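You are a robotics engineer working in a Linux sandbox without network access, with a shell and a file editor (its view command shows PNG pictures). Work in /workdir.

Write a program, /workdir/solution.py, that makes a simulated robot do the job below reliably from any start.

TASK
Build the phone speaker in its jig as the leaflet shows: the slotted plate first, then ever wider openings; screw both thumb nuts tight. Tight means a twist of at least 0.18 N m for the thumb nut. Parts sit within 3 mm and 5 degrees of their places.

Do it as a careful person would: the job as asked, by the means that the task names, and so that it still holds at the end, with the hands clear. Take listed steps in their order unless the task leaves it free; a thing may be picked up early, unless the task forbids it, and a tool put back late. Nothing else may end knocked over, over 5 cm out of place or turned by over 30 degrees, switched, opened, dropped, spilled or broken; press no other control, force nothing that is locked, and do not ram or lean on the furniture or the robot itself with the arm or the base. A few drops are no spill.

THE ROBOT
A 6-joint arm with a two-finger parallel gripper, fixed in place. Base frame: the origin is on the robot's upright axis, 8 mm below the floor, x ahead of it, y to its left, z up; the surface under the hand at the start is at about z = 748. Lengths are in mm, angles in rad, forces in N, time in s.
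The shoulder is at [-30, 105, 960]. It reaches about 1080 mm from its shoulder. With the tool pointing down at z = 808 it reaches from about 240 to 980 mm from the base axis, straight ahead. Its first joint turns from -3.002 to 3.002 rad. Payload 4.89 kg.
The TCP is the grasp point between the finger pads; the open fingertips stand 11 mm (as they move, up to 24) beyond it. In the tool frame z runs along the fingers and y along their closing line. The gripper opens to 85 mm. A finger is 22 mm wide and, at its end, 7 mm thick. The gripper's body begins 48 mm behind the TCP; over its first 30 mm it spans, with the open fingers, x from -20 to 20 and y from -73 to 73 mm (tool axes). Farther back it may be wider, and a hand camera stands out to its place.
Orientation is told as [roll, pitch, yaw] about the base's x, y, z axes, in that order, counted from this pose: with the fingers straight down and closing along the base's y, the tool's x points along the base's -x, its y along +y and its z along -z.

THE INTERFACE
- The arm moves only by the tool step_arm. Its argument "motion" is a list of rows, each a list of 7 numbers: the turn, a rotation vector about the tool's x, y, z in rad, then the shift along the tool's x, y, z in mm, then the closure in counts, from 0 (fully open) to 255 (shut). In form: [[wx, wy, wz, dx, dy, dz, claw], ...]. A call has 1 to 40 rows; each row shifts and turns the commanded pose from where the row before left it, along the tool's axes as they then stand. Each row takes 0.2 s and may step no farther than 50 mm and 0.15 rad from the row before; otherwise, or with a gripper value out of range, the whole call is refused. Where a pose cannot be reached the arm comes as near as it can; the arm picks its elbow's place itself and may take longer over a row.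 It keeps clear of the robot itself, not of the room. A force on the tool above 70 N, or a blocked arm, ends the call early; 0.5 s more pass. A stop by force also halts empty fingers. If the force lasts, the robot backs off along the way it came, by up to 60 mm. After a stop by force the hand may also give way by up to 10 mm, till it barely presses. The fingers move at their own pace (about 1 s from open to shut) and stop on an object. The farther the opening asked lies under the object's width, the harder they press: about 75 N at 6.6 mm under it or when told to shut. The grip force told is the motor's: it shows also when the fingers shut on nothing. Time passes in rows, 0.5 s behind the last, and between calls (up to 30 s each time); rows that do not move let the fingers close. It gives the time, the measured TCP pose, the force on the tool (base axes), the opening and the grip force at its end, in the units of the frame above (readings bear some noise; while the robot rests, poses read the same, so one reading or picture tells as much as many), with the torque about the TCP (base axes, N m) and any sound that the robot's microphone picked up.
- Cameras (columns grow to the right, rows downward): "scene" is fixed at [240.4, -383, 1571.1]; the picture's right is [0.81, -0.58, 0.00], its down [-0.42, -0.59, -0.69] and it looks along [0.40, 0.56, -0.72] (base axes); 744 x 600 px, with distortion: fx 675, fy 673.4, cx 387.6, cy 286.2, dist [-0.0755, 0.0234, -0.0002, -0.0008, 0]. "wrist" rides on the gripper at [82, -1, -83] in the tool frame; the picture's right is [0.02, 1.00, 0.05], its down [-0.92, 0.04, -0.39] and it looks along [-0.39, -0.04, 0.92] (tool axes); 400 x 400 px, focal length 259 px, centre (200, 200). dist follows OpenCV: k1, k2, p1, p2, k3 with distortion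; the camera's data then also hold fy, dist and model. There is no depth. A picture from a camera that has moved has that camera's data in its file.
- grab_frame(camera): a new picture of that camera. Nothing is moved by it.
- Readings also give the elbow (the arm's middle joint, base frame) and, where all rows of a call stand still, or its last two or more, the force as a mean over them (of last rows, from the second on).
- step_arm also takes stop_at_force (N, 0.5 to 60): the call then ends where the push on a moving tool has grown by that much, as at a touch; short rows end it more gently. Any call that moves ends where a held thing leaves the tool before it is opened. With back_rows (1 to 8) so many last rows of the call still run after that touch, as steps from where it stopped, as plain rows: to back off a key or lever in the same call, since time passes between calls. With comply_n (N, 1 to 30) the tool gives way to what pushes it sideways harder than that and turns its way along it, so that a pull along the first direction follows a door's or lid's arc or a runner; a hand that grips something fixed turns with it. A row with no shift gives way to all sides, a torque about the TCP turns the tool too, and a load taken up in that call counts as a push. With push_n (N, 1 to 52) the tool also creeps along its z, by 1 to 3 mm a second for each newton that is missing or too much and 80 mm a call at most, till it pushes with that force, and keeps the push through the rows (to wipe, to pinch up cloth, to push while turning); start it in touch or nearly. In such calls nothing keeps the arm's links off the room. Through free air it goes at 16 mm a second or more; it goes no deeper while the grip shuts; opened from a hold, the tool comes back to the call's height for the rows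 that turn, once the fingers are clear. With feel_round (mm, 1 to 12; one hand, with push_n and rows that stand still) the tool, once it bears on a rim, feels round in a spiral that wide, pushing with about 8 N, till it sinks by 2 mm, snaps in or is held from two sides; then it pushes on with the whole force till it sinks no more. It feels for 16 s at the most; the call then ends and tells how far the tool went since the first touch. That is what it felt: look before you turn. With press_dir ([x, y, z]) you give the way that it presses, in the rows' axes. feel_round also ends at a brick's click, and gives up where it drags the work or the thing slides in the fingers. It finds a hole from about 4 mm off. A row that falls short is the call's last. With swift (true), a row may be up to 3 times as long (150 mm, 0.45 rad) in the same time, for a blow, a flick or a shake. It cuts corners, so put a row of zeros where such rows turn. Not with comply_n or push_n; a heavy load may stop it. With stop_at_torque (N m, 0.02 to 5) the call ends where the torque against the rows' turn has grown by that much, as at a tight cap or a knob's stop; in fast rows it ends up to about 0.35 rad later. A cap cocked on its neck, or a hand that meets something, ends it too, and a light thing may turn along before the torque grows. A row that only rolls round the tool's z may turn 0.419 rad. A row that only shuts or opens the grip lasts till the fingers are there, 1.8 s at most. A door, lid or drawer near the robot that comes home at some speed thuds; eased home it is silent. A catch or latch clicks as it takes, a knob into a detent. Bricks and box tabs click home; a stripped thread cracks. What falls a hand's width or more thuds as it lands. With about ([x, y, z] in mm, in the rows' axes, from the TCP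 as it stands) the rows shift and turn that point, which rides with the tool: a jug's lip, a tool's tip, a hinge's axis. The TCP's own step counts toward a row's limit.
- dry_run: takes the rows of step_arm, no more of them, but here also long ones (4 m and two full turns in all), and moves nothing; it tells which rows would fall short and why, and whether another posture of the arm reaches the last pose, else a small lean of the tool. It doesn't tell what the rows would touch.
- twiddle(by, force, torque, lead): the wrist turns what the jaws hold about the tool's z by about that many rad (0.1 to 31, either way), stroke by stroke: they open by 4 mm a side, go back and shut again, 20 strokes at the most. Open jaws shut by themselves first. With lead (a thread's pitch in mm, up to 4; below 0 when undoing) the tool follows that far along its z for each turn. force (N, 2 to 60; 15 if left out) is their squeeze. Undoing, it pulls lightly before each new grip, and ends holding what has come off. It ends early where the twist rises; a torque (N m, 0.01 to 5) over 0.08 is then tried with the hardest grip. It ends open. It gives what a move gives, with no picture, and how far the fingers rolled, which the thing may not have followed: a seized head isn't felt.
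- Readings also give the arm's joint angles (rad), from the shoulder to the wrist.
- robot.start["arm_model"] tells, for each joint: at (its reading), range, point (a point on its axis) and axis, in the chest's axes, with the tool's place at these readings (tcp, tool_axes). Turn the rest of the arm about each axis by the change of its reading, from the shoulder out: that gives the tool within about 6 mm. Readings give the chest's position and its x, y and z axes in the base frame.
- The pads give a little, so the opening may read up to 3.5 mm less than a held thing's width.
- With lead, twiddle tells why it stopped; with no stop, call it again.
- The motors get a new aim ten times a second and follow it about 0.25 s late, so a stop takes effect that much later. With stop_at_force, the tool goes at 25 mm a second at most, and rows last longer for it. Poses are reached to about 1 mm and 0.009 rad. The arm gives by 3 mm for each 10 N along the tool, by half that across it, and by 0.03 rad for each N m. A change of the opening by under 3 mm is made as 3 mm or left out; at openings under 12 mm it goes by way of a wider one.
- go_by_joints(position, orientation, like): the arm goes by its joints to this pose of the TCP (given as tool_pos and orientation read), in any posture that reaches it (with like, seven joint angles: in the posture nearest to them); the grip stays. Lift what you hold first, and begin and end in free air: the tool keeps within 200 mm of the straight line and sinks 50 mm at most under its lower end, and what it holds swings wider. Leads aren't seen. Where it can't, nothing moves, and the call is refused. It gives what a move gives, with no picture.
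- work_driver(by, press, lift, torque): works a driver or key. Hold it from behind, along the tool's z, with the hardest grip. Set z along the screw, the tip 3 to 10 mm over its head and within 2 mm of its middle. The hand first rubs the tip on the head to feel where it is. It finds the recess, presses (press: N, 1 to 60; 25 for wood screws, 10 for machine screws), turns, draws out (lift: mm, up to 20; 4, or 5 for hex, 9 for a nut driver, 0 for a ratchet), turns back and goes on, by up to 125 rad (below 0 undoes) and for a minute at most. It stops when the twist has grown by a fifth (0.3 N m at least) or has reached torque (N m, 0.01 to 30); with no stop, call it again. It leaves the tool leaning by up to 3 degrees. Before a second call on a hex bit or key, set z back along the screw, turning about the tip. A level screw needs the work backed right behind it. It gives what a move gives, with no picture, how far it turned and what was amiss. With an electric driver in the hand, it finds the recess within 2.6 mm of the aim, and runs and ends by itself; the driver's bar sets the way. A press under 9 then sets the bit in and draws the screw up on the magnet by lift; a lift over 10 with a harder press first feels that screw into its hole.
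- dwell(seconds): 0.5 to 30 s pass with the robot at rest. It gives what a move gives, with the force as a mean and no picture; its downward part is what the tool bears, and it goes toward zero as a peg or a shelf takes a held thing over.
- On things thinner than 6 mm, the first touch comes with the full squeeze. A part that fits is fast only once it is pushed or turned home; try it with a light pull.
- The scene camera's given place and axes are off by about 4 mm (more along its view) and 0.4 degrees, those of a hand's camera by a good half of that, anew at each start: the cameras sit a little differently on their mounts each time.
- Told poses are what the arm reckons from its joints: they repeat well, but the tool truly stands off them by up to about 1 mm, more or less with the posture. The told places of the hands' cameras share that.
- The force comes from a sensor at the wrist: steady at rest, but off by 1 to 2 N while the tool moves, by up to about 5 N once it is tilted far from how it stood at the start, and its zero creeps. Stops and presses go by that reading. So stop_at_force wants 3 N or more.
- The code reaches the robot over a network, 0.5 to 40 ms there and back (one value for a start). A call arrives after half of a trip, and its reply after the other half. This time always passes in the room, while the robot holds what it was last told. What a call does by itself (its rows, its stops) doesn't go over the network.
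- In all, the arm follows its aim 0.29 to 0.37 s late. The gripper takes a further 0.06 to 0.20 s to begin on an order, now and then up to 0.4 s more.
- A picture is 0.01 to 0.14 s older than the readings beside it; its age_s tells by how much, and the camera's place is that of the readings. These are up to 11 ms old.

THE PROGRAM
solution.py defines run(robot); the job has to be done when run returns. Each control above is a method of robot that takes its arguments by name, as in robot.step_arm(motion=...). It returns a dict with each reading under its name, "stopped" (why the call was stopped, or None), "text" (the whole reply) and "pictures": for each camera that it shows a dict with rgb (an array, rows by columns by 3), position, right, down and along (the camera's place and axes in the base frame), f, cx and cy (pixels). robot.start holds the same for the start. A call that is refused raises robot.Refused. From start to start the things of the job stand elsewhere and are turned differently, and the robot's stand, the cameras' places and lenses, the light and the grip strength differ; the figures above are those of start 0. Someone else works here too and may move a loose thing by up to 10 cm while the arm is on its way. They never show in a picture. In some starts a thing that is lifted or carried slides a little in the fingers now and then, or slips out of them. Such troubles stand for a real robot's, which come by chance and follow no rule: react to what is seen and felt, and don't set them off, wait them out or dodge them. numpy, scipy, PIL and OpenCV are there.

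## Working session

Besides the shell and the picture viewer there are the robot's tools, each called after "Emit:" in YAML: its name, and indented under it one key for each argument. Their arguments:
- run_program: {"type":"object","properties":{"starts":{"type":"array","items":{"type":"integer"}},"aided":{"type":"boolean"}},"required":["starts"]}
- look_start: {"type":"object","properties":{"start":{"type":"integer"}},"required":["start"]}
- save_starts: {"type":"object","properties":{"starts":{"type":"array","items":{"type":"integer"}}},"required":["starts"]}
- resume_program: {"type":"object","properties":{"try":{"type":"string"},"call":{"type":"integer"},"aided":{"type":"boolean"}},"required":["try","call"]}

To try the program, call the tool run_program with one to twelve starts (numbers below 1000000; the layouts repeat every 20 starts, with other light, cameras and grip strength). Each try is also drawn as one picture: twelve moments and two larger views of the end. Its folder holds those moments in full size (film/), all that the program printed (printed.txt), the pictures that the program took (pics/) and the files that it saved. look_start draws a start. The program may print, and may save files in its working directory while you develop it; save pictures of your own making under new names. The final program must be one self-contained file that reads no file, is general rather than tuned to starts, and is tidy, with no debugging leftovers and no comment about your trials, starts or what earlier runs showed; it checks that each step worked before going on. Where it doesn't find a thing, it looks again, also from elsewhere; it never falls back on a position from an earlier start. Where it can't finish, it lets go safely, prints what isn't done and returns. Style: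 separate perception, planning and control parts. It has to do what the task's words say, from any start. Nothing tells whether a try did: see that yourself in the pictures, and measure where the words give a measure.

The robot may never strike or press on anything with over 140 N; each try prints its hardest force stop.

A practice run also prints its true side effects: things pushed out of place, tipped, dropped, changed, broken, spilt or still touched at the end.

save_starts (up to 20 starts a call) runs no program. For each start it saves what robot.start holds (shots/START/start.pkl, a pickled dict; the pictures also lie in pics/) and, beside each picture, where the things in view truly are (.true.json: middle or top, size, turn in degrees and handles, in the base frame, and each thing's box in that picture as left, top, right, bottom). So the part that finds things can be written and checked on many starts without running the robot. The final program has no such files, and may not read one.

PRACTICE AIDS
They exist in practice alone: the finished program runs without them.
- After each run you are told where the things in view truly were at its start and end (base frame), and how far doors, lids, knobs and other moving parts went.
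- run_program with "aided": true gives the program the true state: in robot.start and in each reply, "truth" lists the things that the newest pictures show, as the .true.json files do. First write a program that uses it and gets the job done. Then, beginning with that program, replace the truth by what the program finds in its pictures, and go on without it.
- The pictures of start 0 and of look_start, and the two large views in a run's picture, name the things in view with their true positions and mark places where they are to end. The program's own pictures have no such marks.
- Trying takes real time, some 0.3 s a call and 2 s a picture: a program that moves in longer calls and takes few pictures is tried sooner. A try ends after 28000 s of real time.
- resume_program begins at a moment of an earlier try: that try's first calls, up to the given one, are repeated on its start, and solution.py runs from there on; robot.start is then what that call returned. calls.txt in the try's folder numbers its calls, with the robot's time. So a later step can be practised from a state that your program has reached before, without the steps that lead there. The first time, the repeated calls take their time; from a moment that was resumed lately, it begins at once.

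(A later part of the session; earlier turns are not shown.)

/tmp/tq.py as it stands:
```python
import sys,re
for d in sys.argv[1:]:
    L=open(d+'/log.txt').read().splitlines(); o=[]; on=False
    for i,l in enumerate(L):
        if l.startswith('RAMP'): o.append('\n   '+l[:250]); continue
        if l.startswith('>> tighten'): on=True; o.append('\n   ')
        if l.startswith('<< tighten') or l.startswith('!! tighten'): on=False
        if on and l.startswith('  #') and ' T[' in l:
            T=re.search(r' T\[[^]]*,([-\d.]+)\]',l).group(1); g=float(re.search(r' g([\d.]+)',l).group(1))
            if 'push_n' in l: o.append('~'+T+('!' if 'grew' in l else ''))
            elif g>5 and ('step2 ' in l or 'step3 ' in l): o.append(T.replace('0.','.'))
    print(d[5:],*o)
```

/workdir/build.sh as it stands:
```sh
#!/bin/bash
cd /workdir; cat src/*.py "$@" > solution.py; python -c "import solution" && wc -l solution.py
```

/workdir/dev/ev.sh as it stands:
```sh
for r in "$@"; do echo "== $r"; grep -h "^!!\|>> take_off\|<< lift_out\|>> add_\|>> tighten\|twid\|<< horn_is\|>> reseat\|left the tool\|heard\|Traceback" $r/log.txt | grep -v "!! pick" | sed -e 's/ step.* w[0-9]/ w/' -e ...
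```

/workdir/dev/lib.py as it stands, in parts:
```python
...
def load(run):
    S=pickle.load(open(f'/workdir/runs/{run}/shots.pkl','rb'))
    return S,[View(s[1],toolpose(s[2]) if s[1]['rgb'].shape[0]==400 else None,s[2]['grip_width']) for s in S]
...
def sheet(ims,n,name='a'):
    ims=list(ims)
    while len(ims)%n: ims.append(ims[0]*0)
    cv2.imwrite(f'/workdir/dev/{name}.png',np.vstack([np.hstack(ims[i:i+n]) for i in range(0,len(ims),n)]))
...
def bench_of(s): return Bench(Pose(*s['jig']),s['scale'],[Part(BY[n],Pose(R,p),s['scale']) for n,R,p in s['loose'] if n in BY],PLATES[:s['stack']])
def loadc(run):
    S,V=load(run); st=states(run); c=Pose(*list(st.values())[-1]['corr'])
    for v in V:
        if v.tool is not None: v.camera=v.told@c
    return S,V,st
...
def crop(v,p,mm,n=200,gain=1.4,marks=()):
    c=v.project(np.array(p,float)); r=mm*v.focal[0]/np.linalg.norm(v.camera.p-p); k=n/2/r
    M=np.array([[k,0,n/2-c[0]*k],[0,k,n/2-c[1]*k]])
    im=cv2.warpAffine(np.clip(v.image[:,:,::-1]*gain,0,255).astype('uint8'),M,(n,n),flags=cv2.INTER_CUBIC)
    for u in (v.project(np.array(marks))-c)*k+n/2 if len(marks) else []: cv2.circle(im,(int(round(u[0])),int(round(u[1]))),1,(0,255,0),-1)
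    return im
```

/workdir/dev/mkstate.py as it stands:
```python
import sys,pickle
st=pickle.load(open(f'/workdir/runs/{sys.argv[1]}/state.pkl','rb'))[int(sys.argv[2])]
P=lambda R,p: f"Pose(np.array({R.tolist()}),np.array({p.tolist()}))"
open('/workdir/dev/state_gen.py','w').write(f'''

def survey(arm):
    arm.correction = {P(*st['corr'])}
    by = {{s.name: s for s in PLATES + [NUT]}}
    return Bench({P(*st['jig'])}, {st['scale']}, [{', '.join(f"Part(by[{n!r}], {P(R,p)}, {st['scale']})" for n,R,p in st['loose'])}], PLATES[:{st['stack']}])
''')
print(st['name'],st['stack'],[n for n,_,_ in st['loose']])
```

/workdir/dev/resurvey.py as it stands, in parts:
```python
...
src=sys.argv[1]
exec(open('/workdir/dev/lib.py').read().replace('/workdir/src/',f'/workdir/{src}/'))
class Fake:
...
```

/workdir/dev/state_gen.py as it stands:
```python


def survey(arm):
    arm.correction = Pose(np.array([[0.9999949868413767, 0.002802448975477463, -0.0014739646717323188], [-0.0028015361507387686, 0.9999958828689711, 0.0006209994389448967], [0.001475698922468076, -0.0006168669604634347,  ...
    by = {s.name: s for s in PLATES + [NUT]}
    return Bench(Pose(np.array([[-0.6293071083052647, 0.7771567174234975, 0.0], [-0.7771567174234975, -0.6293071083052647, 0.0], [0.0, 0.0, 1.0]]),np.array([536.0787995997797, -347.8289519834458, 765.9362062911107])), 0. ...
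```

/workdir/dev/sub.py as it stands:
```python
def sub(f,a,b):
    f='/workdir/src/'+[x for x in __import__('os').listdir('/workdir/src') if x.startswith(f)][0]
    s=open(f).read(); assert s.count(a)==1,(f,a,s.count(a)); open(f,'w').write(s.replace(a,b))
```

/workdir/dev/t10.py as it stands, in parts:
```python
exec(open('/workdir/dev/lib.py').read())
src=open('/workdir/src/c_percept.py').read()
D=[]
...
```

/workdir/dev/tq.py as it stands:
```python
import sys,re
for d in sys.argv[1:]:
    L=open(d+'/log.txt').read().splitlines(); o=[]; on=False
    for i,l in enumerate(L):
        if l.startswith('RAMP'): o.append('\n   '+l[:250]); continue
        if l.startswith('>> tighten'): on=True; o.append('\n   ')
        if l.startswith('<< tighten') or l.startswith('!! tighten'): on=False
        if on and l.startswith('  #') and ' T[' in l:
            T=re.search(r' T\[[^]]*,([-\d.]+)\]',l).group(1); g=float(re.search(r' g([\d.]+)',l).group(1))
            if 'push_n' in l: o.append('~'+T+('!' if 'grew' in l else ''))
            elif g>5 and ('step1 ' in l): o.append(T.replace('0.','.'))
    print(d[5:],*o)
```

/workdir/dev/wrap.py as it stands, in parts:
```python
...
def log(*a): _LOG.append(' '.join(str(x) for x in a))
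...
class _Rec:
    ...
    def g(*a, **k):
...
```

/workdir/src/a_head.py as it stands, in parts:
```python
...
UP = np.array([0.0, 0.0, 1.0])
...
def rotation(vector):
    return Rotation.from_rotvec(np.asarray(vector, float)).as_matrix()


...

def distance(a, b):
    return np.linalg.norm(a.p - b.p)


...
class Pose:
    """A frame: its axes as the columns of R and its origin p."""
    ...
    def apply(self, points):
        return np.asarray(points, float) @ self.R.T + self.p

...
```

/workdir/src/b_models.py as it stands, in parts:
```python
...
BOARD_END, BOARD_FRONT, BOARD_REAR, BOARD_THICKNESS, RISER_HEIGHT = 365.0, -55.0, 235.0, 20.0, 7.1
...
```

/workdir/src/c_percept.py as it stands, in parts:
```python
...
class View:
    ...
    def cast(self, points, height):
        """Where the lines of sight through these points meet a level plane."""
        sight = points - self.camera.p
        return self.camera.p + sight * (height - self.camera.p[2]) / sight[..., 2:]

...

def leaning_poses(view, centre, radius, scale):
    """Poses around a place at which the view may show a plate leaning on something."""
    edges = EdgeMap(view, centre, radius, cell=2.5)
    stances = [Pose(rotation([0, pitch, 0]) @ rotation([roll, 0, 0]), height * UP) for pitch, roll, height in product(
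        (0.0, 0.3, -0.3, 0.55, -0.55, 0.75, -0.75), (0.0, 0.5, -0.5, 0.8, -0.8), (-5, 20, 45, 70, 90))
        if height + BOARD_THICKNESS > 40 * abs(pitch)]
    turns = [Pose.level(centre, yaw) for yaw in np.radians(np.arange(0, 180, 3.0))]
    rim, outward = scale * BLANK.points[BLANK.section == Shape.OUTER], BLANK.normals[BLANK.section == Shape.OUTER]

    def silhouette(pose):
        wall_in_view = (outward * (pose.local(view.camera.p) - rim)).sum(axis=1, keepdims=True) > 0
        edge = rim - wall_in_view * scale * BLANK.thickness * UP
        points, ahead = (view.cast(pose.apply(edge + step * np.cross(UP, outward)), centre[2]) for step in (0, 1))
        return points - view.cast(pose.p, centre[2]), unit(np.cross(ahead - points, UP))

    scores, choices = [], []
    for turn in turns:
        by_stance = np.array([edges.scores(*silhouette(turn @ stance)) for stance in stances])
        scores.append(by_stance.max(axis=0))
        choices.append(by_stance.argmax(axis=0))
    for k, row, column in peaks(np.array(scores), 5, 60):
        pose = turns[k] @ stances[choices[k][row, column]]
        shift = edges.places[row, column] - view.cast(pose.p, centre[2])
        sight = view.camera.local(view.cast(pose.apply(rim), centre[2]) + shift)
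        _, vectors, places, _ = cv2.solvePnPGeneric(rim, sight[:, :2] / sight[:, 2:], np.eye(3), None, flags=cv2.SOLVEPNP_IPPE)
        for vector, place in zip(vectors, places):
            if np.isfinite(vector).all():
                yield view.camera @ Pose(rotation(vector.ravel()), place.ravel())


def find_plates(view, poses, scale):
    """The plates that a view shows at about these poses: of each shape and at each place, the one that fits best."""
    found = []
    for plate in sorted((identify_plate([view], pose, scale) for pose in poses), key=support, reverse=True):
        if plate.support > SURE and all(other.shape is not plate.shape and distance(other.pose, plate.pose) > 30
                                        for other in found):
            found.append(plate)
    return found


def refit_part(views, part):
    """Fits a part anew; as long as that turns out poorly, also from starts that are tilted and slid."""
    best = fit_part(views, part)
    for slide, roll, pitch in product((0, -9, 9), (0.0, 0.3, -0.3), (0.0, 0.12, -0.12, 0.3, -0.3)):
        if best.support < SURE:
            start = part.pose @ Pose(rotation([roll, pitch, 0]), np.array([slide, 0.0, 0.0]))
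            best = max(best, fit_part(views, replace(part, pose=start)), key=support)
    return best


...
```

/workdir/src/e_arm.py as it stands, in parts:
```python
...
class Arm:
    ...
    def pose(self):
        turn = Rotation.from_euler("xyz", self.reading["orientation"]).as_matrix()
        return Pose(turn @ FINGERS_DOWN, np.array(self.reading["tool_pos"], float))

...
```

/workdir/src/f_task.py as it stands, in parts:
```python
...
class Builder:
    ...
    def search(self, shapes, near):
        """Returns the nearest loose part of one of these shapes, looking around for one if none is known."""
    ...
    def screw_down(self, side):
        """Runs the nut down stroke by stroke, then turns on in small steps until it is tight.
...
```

```bash
cd /workdir && cat > dev/regime.py <<'EOF'
import re,glob,pickle,numpy as np
rows=[]
for r in sorted(glob.glob('runs/0*')):
    try: L=open(r+'/log.txt').read(); st=list(pickle.load(open(r+'/state.pkl','rb')).values())[-1]
    except Exception: continue
    out=[]
    for m in re.finditer(r'>> screw_down(.*?)<< screw_down(.*?)<< nut_is_down',L,re.S):
        T=[]
        for l in m.group(1).split('\n'):
            k=re.search(r'step1  p.*T\[[^,]*,[^,]*,([^\]]*)\] w[\d.]* g([\d.]*)',l)
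            if k and float(k.group(2))>30 and 'mean' not in l: T.append(float(k.group(1)))
        z=re.findall(r"stop_at_force': 4} p\[[^,]*,[^,]*,([^\]]*)\].* w([\d.]*) g",m.group(2))
        if not T or not z: continue
        h=float(z[-1][0])-(np.sqrt(57**2-(float(z[-1][1])/2-5)**2)-32)-st['jig'][1][2]-89*st['scale']
        out.append(f"n{len(T):3d} last {T[-3:]} h{h:5.2f}")
    if out: s=int(r.split('start')[1]); rows.append((s%20,s,r[5:8],round(st['scale'],3),' | '.join(out)))
for x in sorted(rows): print(*x)
EOF
python dev/regime.py; ls dev
```

```text
0 100 029 0.981 n 71 last [0.2, 0.25, 1.03] h-0.97 | n 76 last [0.19, 0.21, 0.76] h-0.97
0 140 032 0.981 n 66 last [0.16, 0.14, 0.84] h-0.55 | n 46 last [0.21, 0.22, 0.88] h-0.55
1 101 028 0.977 n 86 last [0.15, 0.38, 0.75] h-1.15 | n 79 last [0.18, 0.41, 0.75] h-1.05
1 101 029 0.977 n 97 last [0.17, 0.42, 0.71] h-1.26 | n 87 last [0.18, 0.33, 0.57] h-1.16
1 141 032 0.977 n 20 last [0.45, 0.41, 0.46] h-0.34 | n 16 last [0.43, 0.43, 0.46] h-0.34
2 102 029 0.986 n 19 last [0.38, 0.42, 0.48] h-0.50 | n 17 last [0.28, 0.44, 0.46] h-0.29
2 142 032 0.985 n 28 last [0.29, 0.31, 0.2] h-0.30 | n 11 last [0.37, 0.25, 0.45] h-0.20
3 103 030 0.942 n102 last [0.22, 0.23, 0.46] h-0.72 | n 94 last [0.2, 0.23, 0.54] h-0.93
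3 143 032 0.942 n 19 last [0.42, 0.41, 0.45] h-0.18 | n 23 last [0.42, 0.31, 0.61] h-0.07
4 144 032 0.992 n 96 last [0.16, 0.39, 0.58] h-0.88 | n 91 last [0.19, 0.33, 0.52] h-0.98
5 145 032 0.954 n 29 last [0.3, 0.3, 0.3] h-0.36
6 106 031 0.986 n 81 last [0.14, 0.35, 0.92] h-1.11 | n 70 last [0.15, 0.32, 0.49] h-0.91
15 135 027 0.984 n 18 last [0.41, 0.4, 0.44] h-0.47 | n 16 last [0.27, 0.4, 0.44] h-0.47
16 136 032 0.936 n 22 last [0.4, 0.43, 0.47] h-0.41 | n 20 last [0.33, 0.38, 0.45] h-0.41
17 137 032 0.991 n  1 last [0.09] h-0.85
18 138 032 0.977 n 70 last [0.12, 0.11, 0.63] h-0.96 | n 61 last [0.17, 0.4, 1.0] h-0.77
18 138 033 0.977 n 47 last [0.12, 0.33, 0.59] h-0.96 | n 67 last [0.22, 0.2, 0.59] h-0.97
19 139 032 0.961 n  3 last [0.06, 0.09, 0.08] h-0.97 | n 58 last [0.15, 0.12, 0.08] h-0.77
a.png
a.py
b.png
base.py
bench.py
brass.py
cal0.pkl
cal1.pkl
cal13.pkl
cal15.pkl
cal18.pkl
cal3.pkl
cal4.pkl
cal5.pkl
cases.pkl
dn.py
drop.py
ev.sh
fall.py
fb.py
fb2.py
fb3.pkl
fb3.py
fb4.py
horn.py
k0.png
k2.png
k7.png
lean.py
lean2.py
lg.sh
lib.py
m0.png
m1.png
m2.png
m3.png
m4.png
mkcases.py
mkstate.py
mont.py
nd.py
new.pkl
ns.py
nutsize.py
nutz.py
o1.txt
o2.txt
old.pkl
onstud.py
refits.py
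regime.py
regress.py
resurvey.py
seat.py
show.py
slips.py
state_gen.py
studs.py
sub.py
sum.py
t.py
t1.py
t10.py
t11.py
t12.py
t2.py
t3.py
t4.py
t5.py
t6.py
t7.py
t8.py
t9.py
thr.py
thr2.py
tq.py
turns.py
turns2.py
where.py
wrap.py
x1.py
x2.py
x3.py
x4.py
x5.py
x6.py
yaw.py
```

```bash
cd /workdir && ls -lt --time-style=+%H:%M dev/*.py | awk '{print $6,$7}' | tr '\n' ' '; echo; for f in x4 x5 x6; do echo "== $f"; grep -v "^$" dev/$f.py | head -42 | cut -c1-190; done; ls runs | tr '\n' ' ' | cut -c1-700
```

```text
15:39 dev/regime.py 15:18 dev/state_gen.py 15:18 dev/yaw.py 14:10 dev/t.py 11:06 dev/resurvey.py 11:00 dev/fb4.py 10:54 dev/fb3.py 10:52 dev/fb2.py 10:49 dev/fb.py 10:36 dev/bench.py 10:36 dev/mkcases.py 10:35 dev/nutsize.py 09:57 dev/dn.py 09:57 dev/onstud.py 09:19 dev/refits.py 09:04 dev/seat.py 08:34 dev/wrap.py 08:34 dev/horn.py 08:29 dev/thr2.py 08:29 dev/thr.py 08:24 dev/slips.py 08:23 dev/where.py 07:55 dev/fall.py 07:13 dev/x6.py 06:03 dev/turns2.py 06:03 dev/tq.py 05:17 dev/t12.py 05:16 dev/t8.py 04:33 dev/ns.py 04:33 dev/t11.py 04:31 dev/t10.py 04:31 dev/t9.py 03:52 dev/drop.py 03:51 dev/t7.py 03:47 dev/nd.py 03:31 dev/brass.py 03:24 dev/regress.py 03:19 dev/lean2.py 03:16 dev/lean.py 03:14 dev/sum.py 03:02 dev/x5.py 03:00 dev/turns.py 02:54 dev/x4.py 02:54 dev/sub.py 02:53 dev/studs.py 02:52 dev/lib.py 02:49 dev/nutz.py 02:14 dev/x3.py 02:02 dev/x2.py 01:50 dev/mkstate.py 01:40 dev/a.py 01:37 dev/t6.py 01:26 dev/t5.py 01:26 dev/t4.py 01:25 dev/t3.py 01:09 dev/x1.py 01:07 dev/t2.py 01:06 dev/t1.py 01:00 dev/show.py 00:59 dev/base.py 00:57 dev/mont.py 
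== x4
def run(robot):
    arm = Arm(robot); B = Builder(arm, survey(arm)); bench = B.bench; side = 1
    B.measure_stud(side, bench.stroke_yaw(side))
    held = B.pick(B.search(NUT, bench.stud_tip(side)))
    B.travel(arm.aim.raised(100)); arm.look()
    B.start_thread(held, side); B.nut_is_on(side)
    # side views of the nut on the stud
    for lean in (-0.5, -0.9):
        B.look_from(viewpoint(arm.mount, bench.stud_tip(side) + 5 * UP, 170.0, bench.heading, lean))
    arm.move(arm.aim.raised(60))
    with suppress(StepFailed): B.tighten(side)
    B.nut_is_on(side)
== x5
def run(robot):
    arm = Arm(robot); B = Builder(arm, survey(arm))
    for shape in PLATES[len(B.bench.stack):]: B.add_plate(shape)
== x6
def _series(arm, robot, step, n, limit, tag, **k):
    out = []
    for i in range(n):
        arm.reading = robot.step_arm(motion=[[0, 0, step, 0, 0, 0, arm.claw]], **k); arm.aim = arm.aim.turned(step)
        out.append('%.2f' % arm.twist + ('!' if 'heard' in arm.reading['text'] else ''))
        if abs(arm.twist) > limit or abs(arm.reading['joint angles'][-1]) > 2.9: break
    print(tag, step, ' '.join(out), 'z', arm.pose.p[2], 'j', arm.reading['joint angles'][-1])
def run(robot):
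    arm = Arm(robot)
    _series(arm, robot, 0.39, int((arm.reading['joint angles'][-1] - 2.8) / -0.39), 9, 'open')
    arm.set_opening(13)
    _series(arm, robot, -0.1, 45, 1.5, 'back')
    arm.set_opening(36); arm.move(arm.aim.raised(80))
002_start7 003_start7 004_start0 004_start1 004_start13 004_start15 004_start18 004_start3 004_start4 004_start5 005_start7 008_start100 008_start101 008_start103 008_start107 009_start100 009_start101 009_start103 009_start7 010_start100 011_start100 012_start102 012_start104 012_start105 012_start106 012_start108 012_start109 012_start110 012_start111 013_start104 013_start105 014_start112 014_start113 014_start114 014_start115 014_start116 014_start117 014_start118 014_start119 015_start120 015_start121 015_start122 015_start123 016_start124 016_start125 016_start126 016_start127 017_start128 017_start129 017_start130 017_start131 017_start132 017_start133 018_start133 019_start128 019_st
```

```bash
cd /workdir && python dev/tq.py runs/009_* runs/01[0-9]_* runs/02[0-5]_* 2>/dev/null | awk '{ if (length($0)<20) printf "\n%s", $0; else printf " | n=%d %s", NF, substr($0, length($0)-42) }' | grep "n="
```

```text
012_start104  | n=12 .01 ~0.03 .02 ~0.06 -.02 ~0.04 .01 ~-0.14!  | n=12  .02 ~0.04 .02 ~0.03 .03 ~0.05 .01 ~-0.13! 
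012_start105  | n=16 2 ~0.02 -.02 ~0.01 .0 ~-0.09! -.04 ~-0.08!  | n=16 ~0.01 -.02 ~0.02 -.02 ~-0.08! -.03 ~-0.08! 
012_start106  | n=16  .01 ~0.03 .01 ~0.04 .01 ~-0.1! .0 ~-0.15!  | n=16 1 ~0.04 .01 ~0.04 -.01 ~-0.04! .01 ~-0.12! 
012_start108  | n=14 -0.03 -.05 ~-0.03 -.04 ~-0.02 -.03 ~-0.24!  | n=14 -0.03 -.02 ~-0.02 -.04 ~-0.04 -.03 ~-0.24! 
012_start109  | n=12 .01 ~0.01 -.01 ~0.0 -.03 ~0.0 -.03 ~-0.08!  | n=12 2 ~0.01 -.03 ~0.01 -.01 ~0.01 -.01 ~-0.15! 
012_start110  | n=12 2 -.03 ~0.02 .0 ~0.01 .0 ~0.01 .01 ~-0.11!  | n=12 .01 ~0.04 -.01 ~0.02 -.01 ~0.02 .0 ~-0.13! 
012_start111  | n=10 .02 ~0.02 .01 ~0.02 -.01 ~0.03 -.01 ~-0.17!
013_start104  | n=12  .01 ~0.02 .01 ~0.02 -.01 ~0.01 .01 ~-0.09!
013_start105  | n=14 01 ~0.01 -.02 ~0.01 -.02 ~0.02 -.01 ~-0.15!
015_start120  | n=67 18 .19 .15 .19 .15 .16 .16 .16 .17 .23 .73 
015_start121  | n=27  .22 .24 .26 .26 .3 .35 .37 .37 .44 .41 .46
015_start122  | n=61 16 .17 .16 .17 .16 .17 .16 .17 .15 .16 .59  | n=51 .13 .13 .13 .12 .15 .14 .13 .17 .13 .21 .64
015_start123  | n=40 18 .12 .02 .13 .36 .41 .41 .44 .42 .47 .54  | n=36 .46 .05 ~-0.28! .38 .43 .43 .43 .48 .45 .53
016_start124  | n=75 12 .13 .12 .13 -.05 ~-0.22! .07 .13 .13 .72
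016_start125  | n=64 .39 .39 .41 .37 -.05 ~-0.4! .13 .39 .43 .45
016_start126  | n=73 .14 .14 .15 .14 .14 .14 .15 .13 .15 .22 .55
016_start127  | n=69  .18 .21 .2 .19 .23 .21 .21 .2 .2 .19 1.16  | n=62  .25 .28 .26 .3 .28 .2 .27 .29 .27 .38 1.76
017_start128  | n=74 .37 .36 .4 .43 .39 .35 .03 ~-0.33! .25 .46  | n=59 .38 .36 .35 .34 .35 .42 .42 .36 .47 .34 .49
017_start129  | n=26 .22 .27 .28 .31 .36 .39 .42 .44 .44 .44 .5  | n=22 0.14! .19 .24 .22 .28 .29 .3 .37 .4 .39 .45
017_start130  | n=29 26 .24 .28 .31 .34 .34 .36 .42 .44 .43 .51  | n=34  .34 .28 .36 .4 .39 .27 .44 .42 .31 .44 .57
017_start131  | n=22  .2 .17 .2 .27 .26 .31 .36 .38 .36 .38 .46  | n=25 .21 .27 .27 .31 .35 .39 .38 .41 .45 .45 .46
017_start132  | n=23 17 .21 .25 .28 .28 .25 .27 .37 .42 .31 .47  | n=25 2 .25 .24 .3 .2 .28 .38 .35 .34 .38 .36 .57
017_start133  | n=57 13 .13 .14 .15 .13 .14 .15 .14 .15 .39 .95  | n=42  .13 .15 .17 .16 .17 .18 .18 .17 .19 .2 .97
019_start128  | n=21 ~0.02 .0 ~-0.06! .13 .14 .16 .19 .22 .19 .7
019_start133  | n=18  .01 ~-0.06! .08 .1 .11 .11 .11 .14 .18 .73
025_start120  | n=95  .13 .15 .14 .15 .17 .2 .14 .15 .17 .15 .58
025_start121  | n=27  .26 .3 .3 .34 .31 .33 .37 .35 .42 .36 .45  | n=27 8 .2 .2 .24 .29 .35 .36 .37 .38 .32 .45 .47
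025_start124  | n=99 .11 .13 .14 .12 .12 .13 .13 .13 .14 .15 .68
025_start125  | n=102  .32 .37 .38 .34 .35 .01 ~0.02! .35 .41 .48
025_start134  | n=35 9 .32 .27 .32 .27 .37 .34 .3 .41 .33 .4 .51
025_start135  | n=25  .26 .25 .31 .0 ~-0.28! .26 .33 .33 .39 .49
```

```bash
cd /workdir && for r in runs/018_* runs/019_* runs/02[0-3]_*; do echo "== $r"; cut -c1-520 $r/printed.txt | head -12; done; for r in runs/019_*; do grep "^>>" $r/log.txt | cut -d' ' -f2 | tr '\n' ' '; echo; grep "push_n" $r/log.txt | sed -e 's/{.*}//' -e 's/ o\[.*T/ T/' | cut -c1-90; done; python dev/tq.py runs/019_*
```

```text
== runs/018_start133
fwd 0.01 0.25 0.53 0.81 0.95
back -0.01 0.61 0.32 0.03 -0.05 -0.04 -0.06 -0.04 -0.06 -0.06 -0.05 -0.04 -0.06 -0.06 -0.04 -0.05 -0.04 -0.05 -0.05 -0.03 -0.04 -0.05 -0.04 -0.04 -0.05 -0.05
back -0.1 -0.13 -0.15 -0.14 -0.13 -0.13 -0.11 -0.13 -0.11 -0.10 -0.12 -0.11 -0.10 -0.10 -0.09 -0.10 -0.09 -0.10 -0.08 -0.08 -0.09
fwd 0.1 0.10 0.09 0.09 0.11 0.10 0.10 0.11 0.13 0.12 0.14 0.13 0.13 0.14 0.13 0.15 0.16 0.16 0.16 0.16
fwd 0.01 0.13 0.09 0.11 0.10 0.10 0.10 0.11 0.10 0.11 0.10 0.10 0.11 0.10 0.09 0.10 0.09 0.09 0.11 0.09 0.10 0.10 0.10 0.11 0.11 0.10 0.10 0.11 0.09 0.10 0.10 0.11 0.53 0.83 0.98
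== runs/019_start128
back -0.02 -0.15 -0.15 -0.17 -0.14 -0.14 -0.17 -0.16 -0.14 -0.14 -0.07 -0.13 -0.13 -0.11 -0.11 -0.08 -0.08 -0.07 -0.06 -0.02 -0.05 -0.03 -0.03 -0.03 -0.02 -0.02
fwd 0.05 0.05 0.06 0.09 0.10 0.12 0.14 0.17 0.19 0.19 0.19 0.65 0.60 0.53 0.47 0.43 0.29 0.52 0.78 1.07 0.97 0.94 0.91 0.84 0.79 0.74 0.67 0.64 0.58 0.49 0.47 0.38 0.30 0.60 0.87 1.06 0.96 0.93 0.87 0.86 0.80 0.72 0.64 0.62 0.55 0.50 0.44 0.34 0.44 0.67 0.98 1.05 0.95 0.92 0.88 0.83 0.77 0.74 0.66 0.58 0.54
== runs/019_start133
back -0.02 -0.13 -0.12 -0.13 -0.13 -0.13 -0.14 -0.12 -0.11 -0.13 -0.10 -0.11 -0.09 -0.08 -0.08 -0.09 -0.07 -0.06 -0.06 -0.06 -0.05 -0.05 -0.05 -0.02 -0.03 -0.02
fwd 0.05 0.02 0.05 0.06 0.06 0.09 0.10 0.10 0.13 0.13 0.19 1.06 1.10 1.06 0.99 0.89
== runs/020_start131
open -0.39 0.01 0.00 0.00 0.00 z 865.3 j -0.991
back -0.05 -0.34 -0.35 -0.31 -0.31 -0.27 -0.26 -0.22 -0.18 -0.16 -0.16 -0.13 -0.13 -0.11 -0.09 -0.07 -0.07 -0.06 -0.07 -0.05 -0.03 -0.04 -0.02 -0.01 -0.02 0.00 -0.01 z 865.2 j -2.281
fwd 0.05 0.03 0.04 0.04 0.06 0.05 0.03 0.05 0.06 0.07 0.09 0.09 0.11 0.16 0.15 0.16 0.21 0.20 0.23 0.25 0.27 0.26 0.30 0.36 0.35 0.41 0.43 0.42 0.46 0.47 0.44 0.52 0.55 0.57 0.64 0.55 0.53 0.42 0.32 0.25 0.15 0.06 0.32 0.60 0.68 0.71 0.71 0.70 0.79 0.77 0.82 0.76 0.88 0.86 0.95 0.90 0.91 0.93 0.99 1.05 1.02 0.93 0.94 0.93 0.85 0.80 0.75 0.68 0.64 0.55 0.45 0.36 0.29 0.20 0.01 0.20 0.51 0.77 1.02 0.99 0.96 0.93 0.90 0.85 0.82 0.81 0.67 0.63 0.56 0.47 0.39 0.30 0.21 0.02 0.23 0.55 0.76 0.99 1.02 0.99 0.97 z 865.0 j 2
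back -0.05 -0.20 -0.11 -0.08 -0.28 -0.53 -0.73 -0.92 -0.94 -0.98 -0.96 -0.92 -0.82 -0.77 -0.87 -0.68 -0.66 -0.74 -0.68 -0.67 -0.76 -0.73 -0.59 -0.65 -0.58 -0.58 -0.56 -0.54 -0.57 -0.40 -0.46 -0.43 -0.42 -0.37 -0.44 -0.41 -0.35 -0.31 -0.29 -0.27 -0.27 -0.24 -0.22 -0.21 -0.19 -0.15 -0.15 -0.13 -0.08 -0.12 -0.10 -0.06 -0.04 -0.04 -0.04 -0.02 -0.03 -0.02 -0.02 -0.02 -0.03 z 864.8 j -0.286
== runs/021_start131
open 0.39 0.01 0.00 0.00 0.01 0.00 z 864.7 j 2.525
back -0.1 -0.32 -0.25 -0.23 -0.19 -0.14 -0.11 -0.11 -0.06 -0.04 -0.03 -0.04 -0.01 0.00 -0.01 0.00 -0.01 -0.01 0.00 0.00 -0.01 -0.01 0.00 -0.01 0.00 0.01 -0.01 0.00 0.00 0.03 0.02 0.01 0.00 0.00 0.00 0.00 -0.01 -0.01 0.00 0.00 -0.01 0.00 -0.01 -0.01 -0.01 -0.02 z 865.7 j -1.979
== runs/022_start128
open 0.39 0.02 0.03 0.03 0.01 0.01 0.03 0.01 0.01 0.02 0.01 0.01 0.03 0.02 0.01 z 880.0 j 2.721
back -0.1 -0.34 -0.19 -0.27 -0.36 -0.25 -0.24 -0.25 -0.26 -0.23 -0.21 -0.19 -0.19 -0.16 -0.16 -0.18 -0.14 -0.16 -0.14 -0.15 -0.11 -0.09 -0.12 -0.08 -0.08 -0.04 -0.05 -0.08 -0.05 -0.03 -0.05 -0.04 -0.02 -0.02 -0.02 -0.01 -0.02 -0.02 0.01 -0.01 0.00 0.00 0.01 -0.01 0.00 0.00 z 880.9 j -1.778
== runs/023_start133
open 0.39 -0.01 -0.02 0.00 -0.01 -0.01 0.02 0.00 z 862.3 j 2.74
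back -0.1 -0.15 -0.14 -0.12 -0.15 -0.13 -0.14 -0.15 -0.14 -0.11 -0.14 -0.12 -0.14 -0.12 -0.13 -0.09 -0.10 -0.09 -0.09 -0.10 -0.09 -0.01 -0.08 -0.09 -0.08 -0.07 -0.08 -0.07 -0.07 -0.07 -0.05 -0.05 -0.06 -0.05 -0.06 -0.06 -0.03 -0.04 -0.03 -0.04 -0.03 -0.03 -0.04 -0.03 -0.03 -0.02 z 862.9 j -1.758
measure_stud search pick refit refit start_thread look_at_held nut_is_on tighten 
  #40 t83.3 step29  p[651.9,26.4,885.3] T[-0.02,0.11,0.05] w24.4 g40.9 
  #49 t104.4 step17  p[652.5,26.9,884.1] T[-0.05,0.04,0.04] w24.0 g40.9 
  #55 t121.7 step17  p[652.3,26.6,883.3] T[-0.05,0.04,0.03] w25.2 g40.9 
  #62 t139.6 step17  p[651.8,26.5,883.0] T[0.02,0.08,0.05] w25.2 g42.0 
  #68 t156.8 step17  p[651.8,26.5,881.9] T[0.06,0.07,0.04] w24.0 g37.9 
  #75 t174.9 step17  p[652.0,26.6,880.8] T[0.05,0.07,0.03] w24.4 g38.1 
  #81 t192.9 step17  p[651.6,27.0,879.8] T[0.03,0.06,0.02] w25.2 g40.8 
  #87 t208.3 step17  p[652.1,26.4,879.9] T[0.03,-0.02,-0.06] w25.2 g41.5 stopped in row 10
measure_stud search pick refit refit start_thread look_at_held nut_is_on tighten 
  #40 t83.1 step29  p[625.1,-80.4,866.5] T[-0.18,-0.06,0.03] w24.3 g56.2 
  #49 t106.3 step17  p[624.5,-80.1,866.7] T[-0.01,-0.03,0.01] w25.3 g74.1 
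  #55 t124.4 step17  p[625.1,-80.7,865.3] T[0.06,-0.05,0.02] w24.3 g73.5 
  #64 t148.7 step17  p[624.7,-80.0,864.8] T[0.04,-0.14,0.01] w23.2 g77.0 
  #69 t165.8 step17  p[625.2,-80.3,863.5] T[0.02,0.03,0.02] w24.3 g71.5 
  #75 t184.2 step17  p[625.0,-79.6,863.0] T[0.04,-0.02,-0.06] w23.7 g63.0 stopped in row 1
019_start128 
    .03 ~0.04 .01 ~0.03 .03 ~0.05 .02 ~0.04 .01 ~0.03 .0 ~0.02 .0 ~-0.06! .13 .14 .16 .19 .22 .19 .7
019_start133 
    .0 ~0.01 .02 ~0.02 -.01 ~0.01 -.01 ~0.02 .01 ~-0.06! .08 .1 .11 .11 .11 .14 .18 .73
```

```bash
cd /workdir && cat > dev/t.py <<'EOF'
import sys
exec(open('/workdir/dev/lib.py').read())
src=open('src/c_percept.py').read()
i=src.index('def leaning_poses'); j=src.index('def find_plates')
f=src[i:j].replace('''(0.0, 0.3, -0.3, 0.55, -0.55, 0.75, -0.75), (0.0, 0.5, -0.5, 0.8, -0.8), (-5, 20, 45, 70, 90))
        if height + BOARD_THICKNESS > 40 * abs(pitch)]''','''(0.0, 0.3, -0.3, 0.55, -0.55, 0.75, -0.75, 0.95,-0.95,1.15,-1.15), (0.0, 0.5, -0.5, 0.8, -0.8,1.1,-1.1), (-5, 20, 45, 70, 90))
        if height + BOARD_THICKNESS > 60 * abs(pitch)]''')
exec(f)
run,p,name={'a':('031_start104',[509,501,783.],'horn plate 5'),'b':('031_start107',[587,180,830.],'horn plate 1')}[sys.argv[1]]
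S,V,st=loadc(run); n=len(V); b=bench_of(list(st.values())[-1]); p=np.array(p); ims=[]
for i in range(n-9,n):
    v=V[i]; t=time.time()
    place=v.cast(v.camera.apply([0,-0.25,1.0]),b.board_height)
    found=[q for q in find_plates(v,list(leaning_poses(v,place,260.,b.scale)),b.scale) if q.shape.name==name]
    print(i,[(q.middle-p,round(np.degrees(q.pose.tilt)),round(q.support,2)) for q in found],round(time.time()-t))
    ims.append(crop(v,p,110,220,1.4,found[0].place(found[0].shape.points) if found else ()))
sheet(ims,5,sys.argv[1])
EOF
python dev/t.py a > /tmp/a.txt & python dev/t.py b > /tmp/b.txt; wait; cat /tmp/a.txt /tmp/b.txt; python -c "
import cv2,numpy as np
cv2.imwrite('dev/a.png',np.vstack([cv2.imread('dev/a.png'),cv2.imread('dev/b.png')]))"
```

```text
80 [] 16
81 [] 17
82 [] 17
83 [] 17
84 [] 17
85 [] 16
86 [] 17
87 [] 17
88 [] 18
25 [] 15
26 [] 17
27 [(array([-0.06,  1.25, -1.37]), 54, 0.86)] 17
28 [] 16
29 [] 16
30 [] 17
31 [] 16
32 [] 16
33 [] 17
```

View /workdir/dev/a.png

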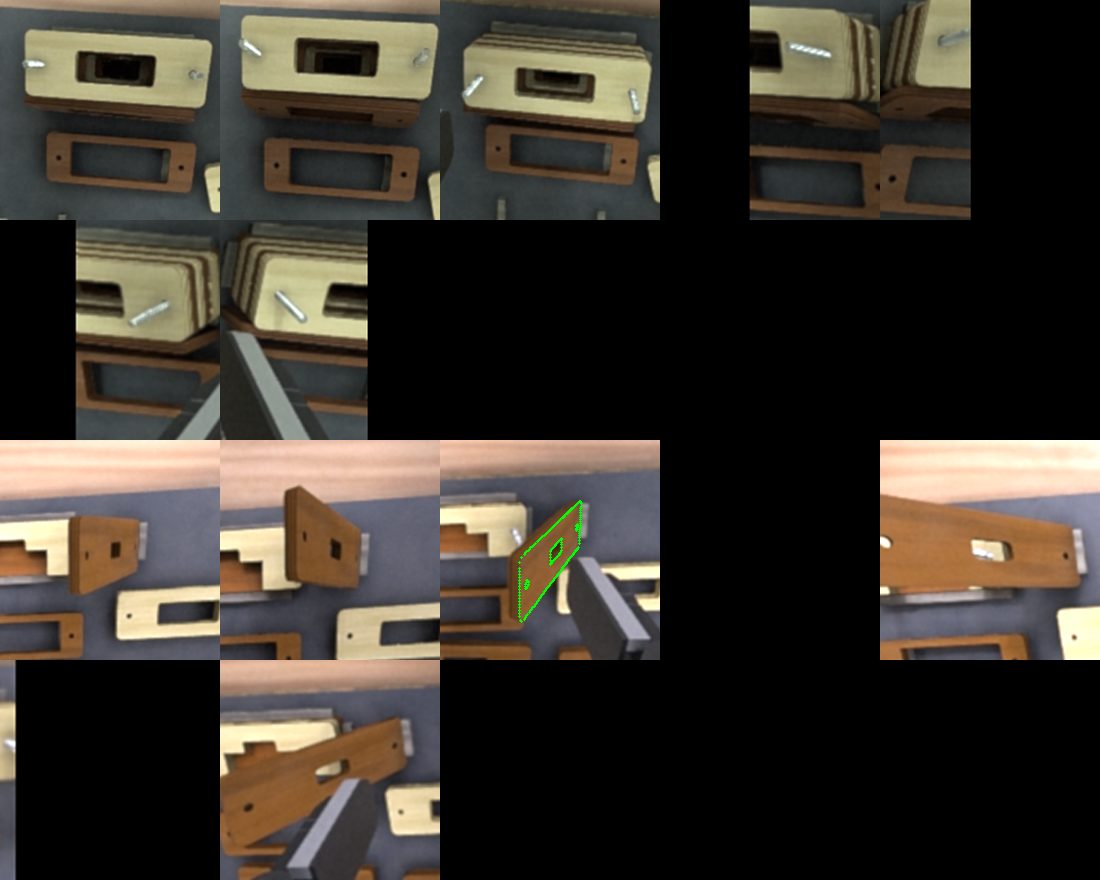

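```bash
cd /workdir && python - <<'EOF'
exec(open('dev/sub.py').read())
sub('c','''    stances = [Pose(rotation([0, pitch, 0]) @ rotation([roll, 0, 0]), height * UP) for pitch, roll, height in product(
        (0.0, 0.3, -0.3, 0.55, -0.55, 0.75, -0.75), (0.0, 0.5, -0.5, 0.8, -0.8), (-5, 20, 45, 70, 90))
        if height + BOARD_THICKNESS > 40 * abs(pitch)]
''','''    pitches, rolls = either_way(0.3, 0.55, 0.75, 0.95, 1.15), either_way(0.5, 0.8, 1.1)
    stances = [Pose(rotation([0, pitch, 0]) @ rotation([roll, 0, 0]), height * UP)
               for pitch, roll, height in product(pitches, rolls, (-5, 20, 45, 70, 90))
               if height + BOARD_THICKNESS > 45 * abs(pitch)]
''')
sub('c','product((0, -9, 9), (0.0, 0.3, -0.3), (0.0, 0.12, -0.12, 0.3, -0.3))','product(either_way(9.0), either_way(0.3), either_way(0.12, 0.3))')
sub('a','''def distance(a, b):''','''def either_way(*amounts):
    return [0.0, *(sign * amount for amount in amounts for sign in (1, -1))]


def distance(a, b):''')
EOF
grep -n "DROPPED\|>> add_plate\|>> measure_stud" -A1 runs/031_start107/log.txt | cut -c1-70 | tail -8; python - <<'EOF'
import pickle
st=pickle.load(open('/workdir/runs/031_start107/state.pkl','rb')); print([(k,v['name']) for k,v in st.items()][-16:])
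EOF
```

```text
127-  #61 t119.4 step1  p[605.2,96.2,904.6] o[0.002,-0.004,1.77] F[0.0
--
155:!! lower_onto_studs FAILED DROPPED row 8 of 13
156->> put_down [<horn plate 1 [-0.25  0.    8.13] rv[0.2 0. ] yaw -17
--
172:>> add_plate [horn plate 1]
173:>> measure_stud [1 1.77]
174-  #80 t163.9 step1  p[604.9,96.7,904.9] o[0.0,0.005,1.768] F[0.1,0
[(64, 'refit'), (66, 'grip'), (71, 'lower_onto_studs'), (72, 'put_down'), (74, 'look_for'), (76, 'is_seated'), (79, 'measure_stud'), (81, 'look_for'), (83, 'look_for'), (85, 'look_for'), (87, 'look_for'), (89, 'look_for'), (91, 'look_for'), (93, 'look_for'), (96, 'look_for'), (99, 'look_for')]
```

```bash
cd /workdir && python dev/mkstate.py 031_start107 79 && ./build.sh dev/state_gen.py dev/drop.py dev/wrap.py
```

```text
measure_stud 1 ['horn plate 5', 'thumb nut', 'thumb nut', 'horn plate 6', 'horn plate 7', 'horn plate 3', 'horn plate 4', 'horn plate 2']
1868 solution.py
```

Emit:
resume_program:
  try: "031_start107"
  call: 79
  aided: true

```text
start 107: the program ran to its end; ended at 1441 s after 756 calls; force stops 0; side effects: speaker plate5 was dropped, not set down; speaker plate2 was dropped, not set down; speaker plate0 was dropped, not set down; picture: runs/034_start107/film.png
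truly, at the start (base frame, mm): phone slot plate middle [633.0, -108.0, 776.0], turned 96.0 degrees; horn plate middle [560.0, 288.0, 774.0], turned 102.0 degrees; horn plate middle [829.0, -82.0, 774.0], turned 100.0 degrees; horn plate middle [777.0, 132.0, 774.0], turned 99.0 degrees; horn plate middle [641.0, 300.0, 774.0], turned -78.0 degrees; horn plate middle [750.0, 327.0, 774.0], turned -78.0 degrees; horn plate middle [737.0, -93.0, 774.0], turned -78.0 degrees; horn plate middle [703.0, 109.0, 774.0], turned -78.0 degrees; thumb nut middle [586.0, 438.0, 770.0], turned 86.0 degrees; thumb nut middle [695.0, -240.0, 770.0], turned -67.0 degrees; speaker back middle [603.0, 88.0, 810.0], turned -78.0 degrees; grey project board middle [691.0, 106.0, 757.0], turned -78.0 degrees; speaker leaflet middle [934.0, 192.0, 876.0], turned -77.0 degrees
truly, at the end (base frame, mm): phone slot plate middle [603.0, 89.0, 780.0], turned 101.0 degrees; horn plate middle [603.0, 89.0, 791.0], turned 101.0 degrees; horn plate middle [603.0, 89.0, 800.0], turned 101.0 degrees; horn plate middle [603.0, 89.0, 809.0], turned 101.0 degrees; horn plate middle [603.0, 89.0, 817.0], turned -79.0 degrees; horn plate middle [603.0, 89.0, 826.0], turned -79.0 degrees; horn plate middle [603.0, 89.0, 835.0], turned -79.0 degrees; horn plate middle [603.0, 89.0, 844.0], turned -79.0 degrees; thumb nut middle [590.0, 154.0, 856.0], turned 117.0 degrees; thumb nut middle [616.0, 23.0, 856.0], turned -98.0 degrees; speaker back middle [603.0, 89.0, 810.0], turned -79.0 degrees; grey project board middle [691.0, 106.0, 757.0], turned -78.0 degrees; speaker leaflet middle [934.0, 192.0, 876.0], turned -77.0 degrees
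The speaker is built and both thumb nuts are tight.
```

```bash
cd /workdir && sh dev/ev.sh runs/034_* | sed -e 's/!! require_seated FAILED[^;]*;//g' -e 's/!! add_[a-z]* FAILED[^;]*;//g' -e 's/add_plate //g' -e 's/horn_is_empty True ;//g' | cut -c1-1800; L=runs/034_start107/log.txt; grep ">> add_plate\|>> grip\|>> draw_up\|>> put_down\|stop_at_force': 12\|<< is_seated\|stop_at_force': 15" $L | sed -e 's/ o\[[^]]*]//' -e 's/ T\[[^]]*]//' -e 's/: the force on.*//' -e 's/horn plate /p/' | cut -c1-170
```

```text
== runs/034_start107
[p1];[p1];!! lower_onto_studs FAILED DROPPED row 10 of 13;[p1];[p2];  #91 t354.8 w0.4 g0.0 heard: thud;!! lower_onto_studs FAILED DROPPED row 12 of 16;[p2];[p3];!! lower_onto_studs FAILED DROPPED row 10 of 13;[p3];[p4];  #180 t487.0 w0.0 g0.0 heard: thud;!! lower_onto_studs FAILED DROPPED row 3 of 14;[p4];[p5];!! lower_onto_studs FAILED DROPPED row 10 of 16;[p5];[p6];!! lower_onto_studs FAILED DROPPED row 12 of 14;[p7];!! lower_onto_studs FAILED DROPPED row 9 of 13;[p7];add_nut [1];  #338 t747.7 w8.1 g0.0 heard: thud;!! start_thread FAILED DROPPED row 12 of 27;add_nut [1];add_nut [-1];  #385 t840.7 w0.5 g0.1 heard: thud;!! start_thread FAILED DROPPED row 9 of 18;add_nut [-1];add_nut [-1];add_nut [-1];tighten_nut [1];tighten_nut [-1];
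>> add_plate [p1]
>> grip [<p1 [586.42 183.57 832.25] rv[ 0.14 54.59] yaw 102.09 s0.96> <grasp [586.83 181.61 833.79] rv[ -0.04 -21.83] yaw -77.98 w55.9 o67.9 d12.0>]
>> put_down [<p1 [-2.03 -0.02  9.26] rv[  0.27 -32.81] yaw -179.80 s0.96>]
<< is_seated False 
>> add_plate [p1]
>> grip [<p1 [ 642.99 -109.26  777.86] rv[-0.23 -0.15] yaw 101.71 s1.00> <grasp [ 642.99 -109.26  777.86] rv[0.23 0.15] yaw -78.29 w55.9 o67.9 d12.0>]
>> put_down [<p1 [ 0.25 -0.    8.54] rv[-0.06  0.03] yaw -179.90 s1.00>]
<< is_seated False 
>> add_plate [p1]
>> grip [<p1 [486.61  39.44 751.58] rv[ 0.26 -0.08] yaw 76.18 s0.95> <grasp [486.61  39.44 751.58] rv[-0.26  0.08] yaw -103.82 w55.9 o67.9 d7.5>]
  #75 t333.2 step13 {'stop_at_force': 12} p[603.4,88.6,808.2] F[0.0,-0.3,-0.4] w56.1 g90.8 
<< is_seated True 
>> add_plate [p2]
>> grip [<p2 [828.24 -82.64 777.77] rv[ 0.41 -0.28] yaw 100.22 s1.00> <grasp [828.24 -82.64 777.77] rv[-0.41  0.28] yaw -79.78 w55.9 o67.9 d12.0>]
>> put_down [<p2 [ 0.58 -0.    8.12] rv[ 0.01 -0.  ] yaw 179.76 s1.00>]
<< is_seated False 
>> add_plate [p2]
>> grip [<p2 [671.67  64.51 782.45] rv[-24.65  -0.  ] yaw 101.53 s0.98> <grasp [688.32  67.91 790.25] rv[24.65  0.  ] yaw -78.47 w18.5 o30.5 d7.5>]
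  #122 t402.4 step11 {'stop_at_force': 12} p[621.5,91.2,823.3] F[0.4,-0.2,-0.8] w18.0 g94.7 
<< is_seated True 
>> add_plate [p3]
>> grip [<p3 [776.47 131.84 777.54] rv[ 1.3  -0.52] yaw 98.73 s1.00> <grasp [776.47 131.84 777.54] rv[-1.3   0.52] yaw -81.27 w55.9 o67.9 d12.0>]
>> put_down [<p3 [-0.09  0.    8.07] rv[-0.19 -0.11] yaw -179.90 s1.00>]
<< is_seated False 
>> add_plate [p3]
>> grip [<p3 [669.64  97.52 778.84] rv[-17.82  -0.23] yaw 104.42 s0.95> <grasp [687.85 102.18 784.89] rv[17.82  0.23] yaw -75.58 w16.4 o28.4 d7.5>]
  #164 t467.0 step9 {'stop_at_force': 12} p[622.7,91.2,831.6] F[0.4,-0.7,-0.6] w16.0 g60.3 
<< is_seated True 
>> add_plate [p4]
>> grip [<p4 [641.04 299.68 778.33] rv[-0.35  0.08] yaw 102.15 s1.00> <grasp [641.04 299.68 778.33] rv[ 0.35 -0.08] yaw -77.85 w55.9 o67.9 d12.0>]
>> put_down [<p4 [-0.16  0.    7.88] rv[-0.07 -0.2 ] yaw -179.71 s1.00>]
<< is_seated False 
>> add_plate [p4]
>> grip [<p4 [640.42 299.28 777.89] rv[0.74 0.02] yaw 102.52 s0.99> <grasp [640.42 299.28 777.89] rv[-0.74 -0.02] yaw -77.48 w55.9 o67.9 d12.0>]
  #205 t525.9 step7 {'stop_at_force': 12} p[604.1,87.6,834.9] F[0.4,-0.2,-0.8] w55.8 g72.2 
<< is_seated True 
>> add_plate [p5]
>> grip [<p5 [749.78 326.55 777.91] rv[ 0.4  -0.24] yaw 101.55 s1.00> <grasp [749.78 326.55 777.91] rv[-0.4   0.24] yaw -78.45 w55.9 o67.9 d12.0>]
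>> put_down [<p5 [-0.01  0.    8.69] rv[-0.12  0.12] yaw 179.69 s1.00>]
<< is_seated False 
>> add_plate [p5]
>> grip [<p5 [650.1  183.27 775.7 ] rv[-8.54 -0.51] yaw 106.69 s1.00> <grasp [667.95 199.02 779.04] rv[8.54 0.51] yaw -73.31 w12.2 o24.2 d12.0>]
  #246 t587.2 step5 {'stop_at_force': 12} p[622.5,102.2,847.4] F[0.6,-0.3,-0.8] w11.9 g94.8 
<< is_seated True 
>> add_plate [p6]
>> grip [<p6 [736.77 -93.52 777.73] rv[-0.84 -0.3 ] yaw 101.54 s0.99> <grasp [736.77 -93.52 777.73] rv[0.84 0.3 ] yaw -78.46 w55.9 o67.9 d12.0>]
>> put_down [<p6 [-0.11  0.    8.97] rv[-0.15 -0.04] yaw 179.93 s0.99>]
<< is_seated True 
>> draw_up [p6 10.00]
>> grip [<p6 [602.89  87.05 840.01] rv[0. 0.] yaw -78.40 s0.00> <grasp [602.89  87.05 840.01] rv[0. 0.] yaw -78.40 w55.9 o67.9 d7.5>]
<< is_seated True 
>> add_plate [p7]
>> grip [<p7 [735.36 113.16 775.98] rv[ 9.32 -0.13] yaw 100.52 s0.97> <grasp [735.36 113.16 775.98] rv[-9.32  0.13] yaw -79.48 w55.9 o67.9 d7.5>]
>> put_down [<p7 [ 0.12  0.   12.2 ] rv[-0.2   0.35] yaw 179.92 s0.97>]
<< is_seated False 
>> add_plate [p7]
>> grip [<p7 [690.7  111.87 778.  ] rv[ 0.86 -0.34] yaw 94.49 s1.00> <grasp [714.59 113.75 777.64] rv[-0.86  0.34] yaw -85.51 w7.9 o19.9 d12.0>]
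  #321 t718.7 step1 {'stop_at_force': 12} p[626.1,92.7,865.9] F[0.3,-0.2,-0.8] w7.5 g94.9 
<< is_seated True 
>> grip [<thumb nut [ 694.47 -239.56  776.03] rv[ 0. -0.] yaw 2.82 s1.00> <grasp [ 694.47 -239.56  776.03] rv[-0.  0.] yaw -177.18 w25.4 o37.4 d11.0>]
>> put_down [<thumb nut [ 0.44  0.   14.17] rv[0.29 0.  ] yaw 179.99 s1.00>]
>> grip [<thumb nut [ 657.3  -150.38  776.03] rv[-0.  0.] yaw 0.69 s0.99> <grasp [ 657.3  -150.38  776.03] rv[ 0. -0.] yaw -179.31 w25.4 o29.4 d11.0>]
>> grip [<thumb nut [586.08 437.38 776.03] rv[0. 0.] yaw 0.21 s1.00> <grasp [586.08 437.38 776.03] rv[-0.  0.] yaw -89.79 w25.4 o37.4 d11.0>]
>> put_down [<thumb nut [ 0.28  0.   14.17] rv[-0.23 -0.  ] yaw -90.03 s1.00>]
>> grip [<upturned thumb nut [629.98 339.09 776.03] rv[-0.  0.] yaw -0.58 s0.93> <grasp [628.27 336.2  775.17] rv[ 0.   28.65] yaw -120.58 w25.4 o37.4 d8.5>]
>> put_down [<upturned thumb nut [-3.8  -0.01 17.36] rv[-25.41 -13.72] yaw -116.57 s0.93>]
>> grip [<thumb nut on its side [680.78 323.45 788.56] rv[ 0.   -0.51] yaw 97.35 s0.98> <grasp [681.56 317.42 786.96] rv[-0.   29.16] yaw -82.65 w25.4 o37.4 d22.4>]
>> put_down [<thumb nut on its side [-5.52 -0.01  5.09] rv[ -0.03 -28.82] yaw -179.94 s0.98>]
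>> grip [<thumb nut [694.56 340.42 776.03] rv[ 0. -0.] yaw 0.25 s0.99> <grasp [694.56 340.42 776.03] rv[-0.  0.] yaw -119.75 w25.4 o37.4 d11.0>]
```

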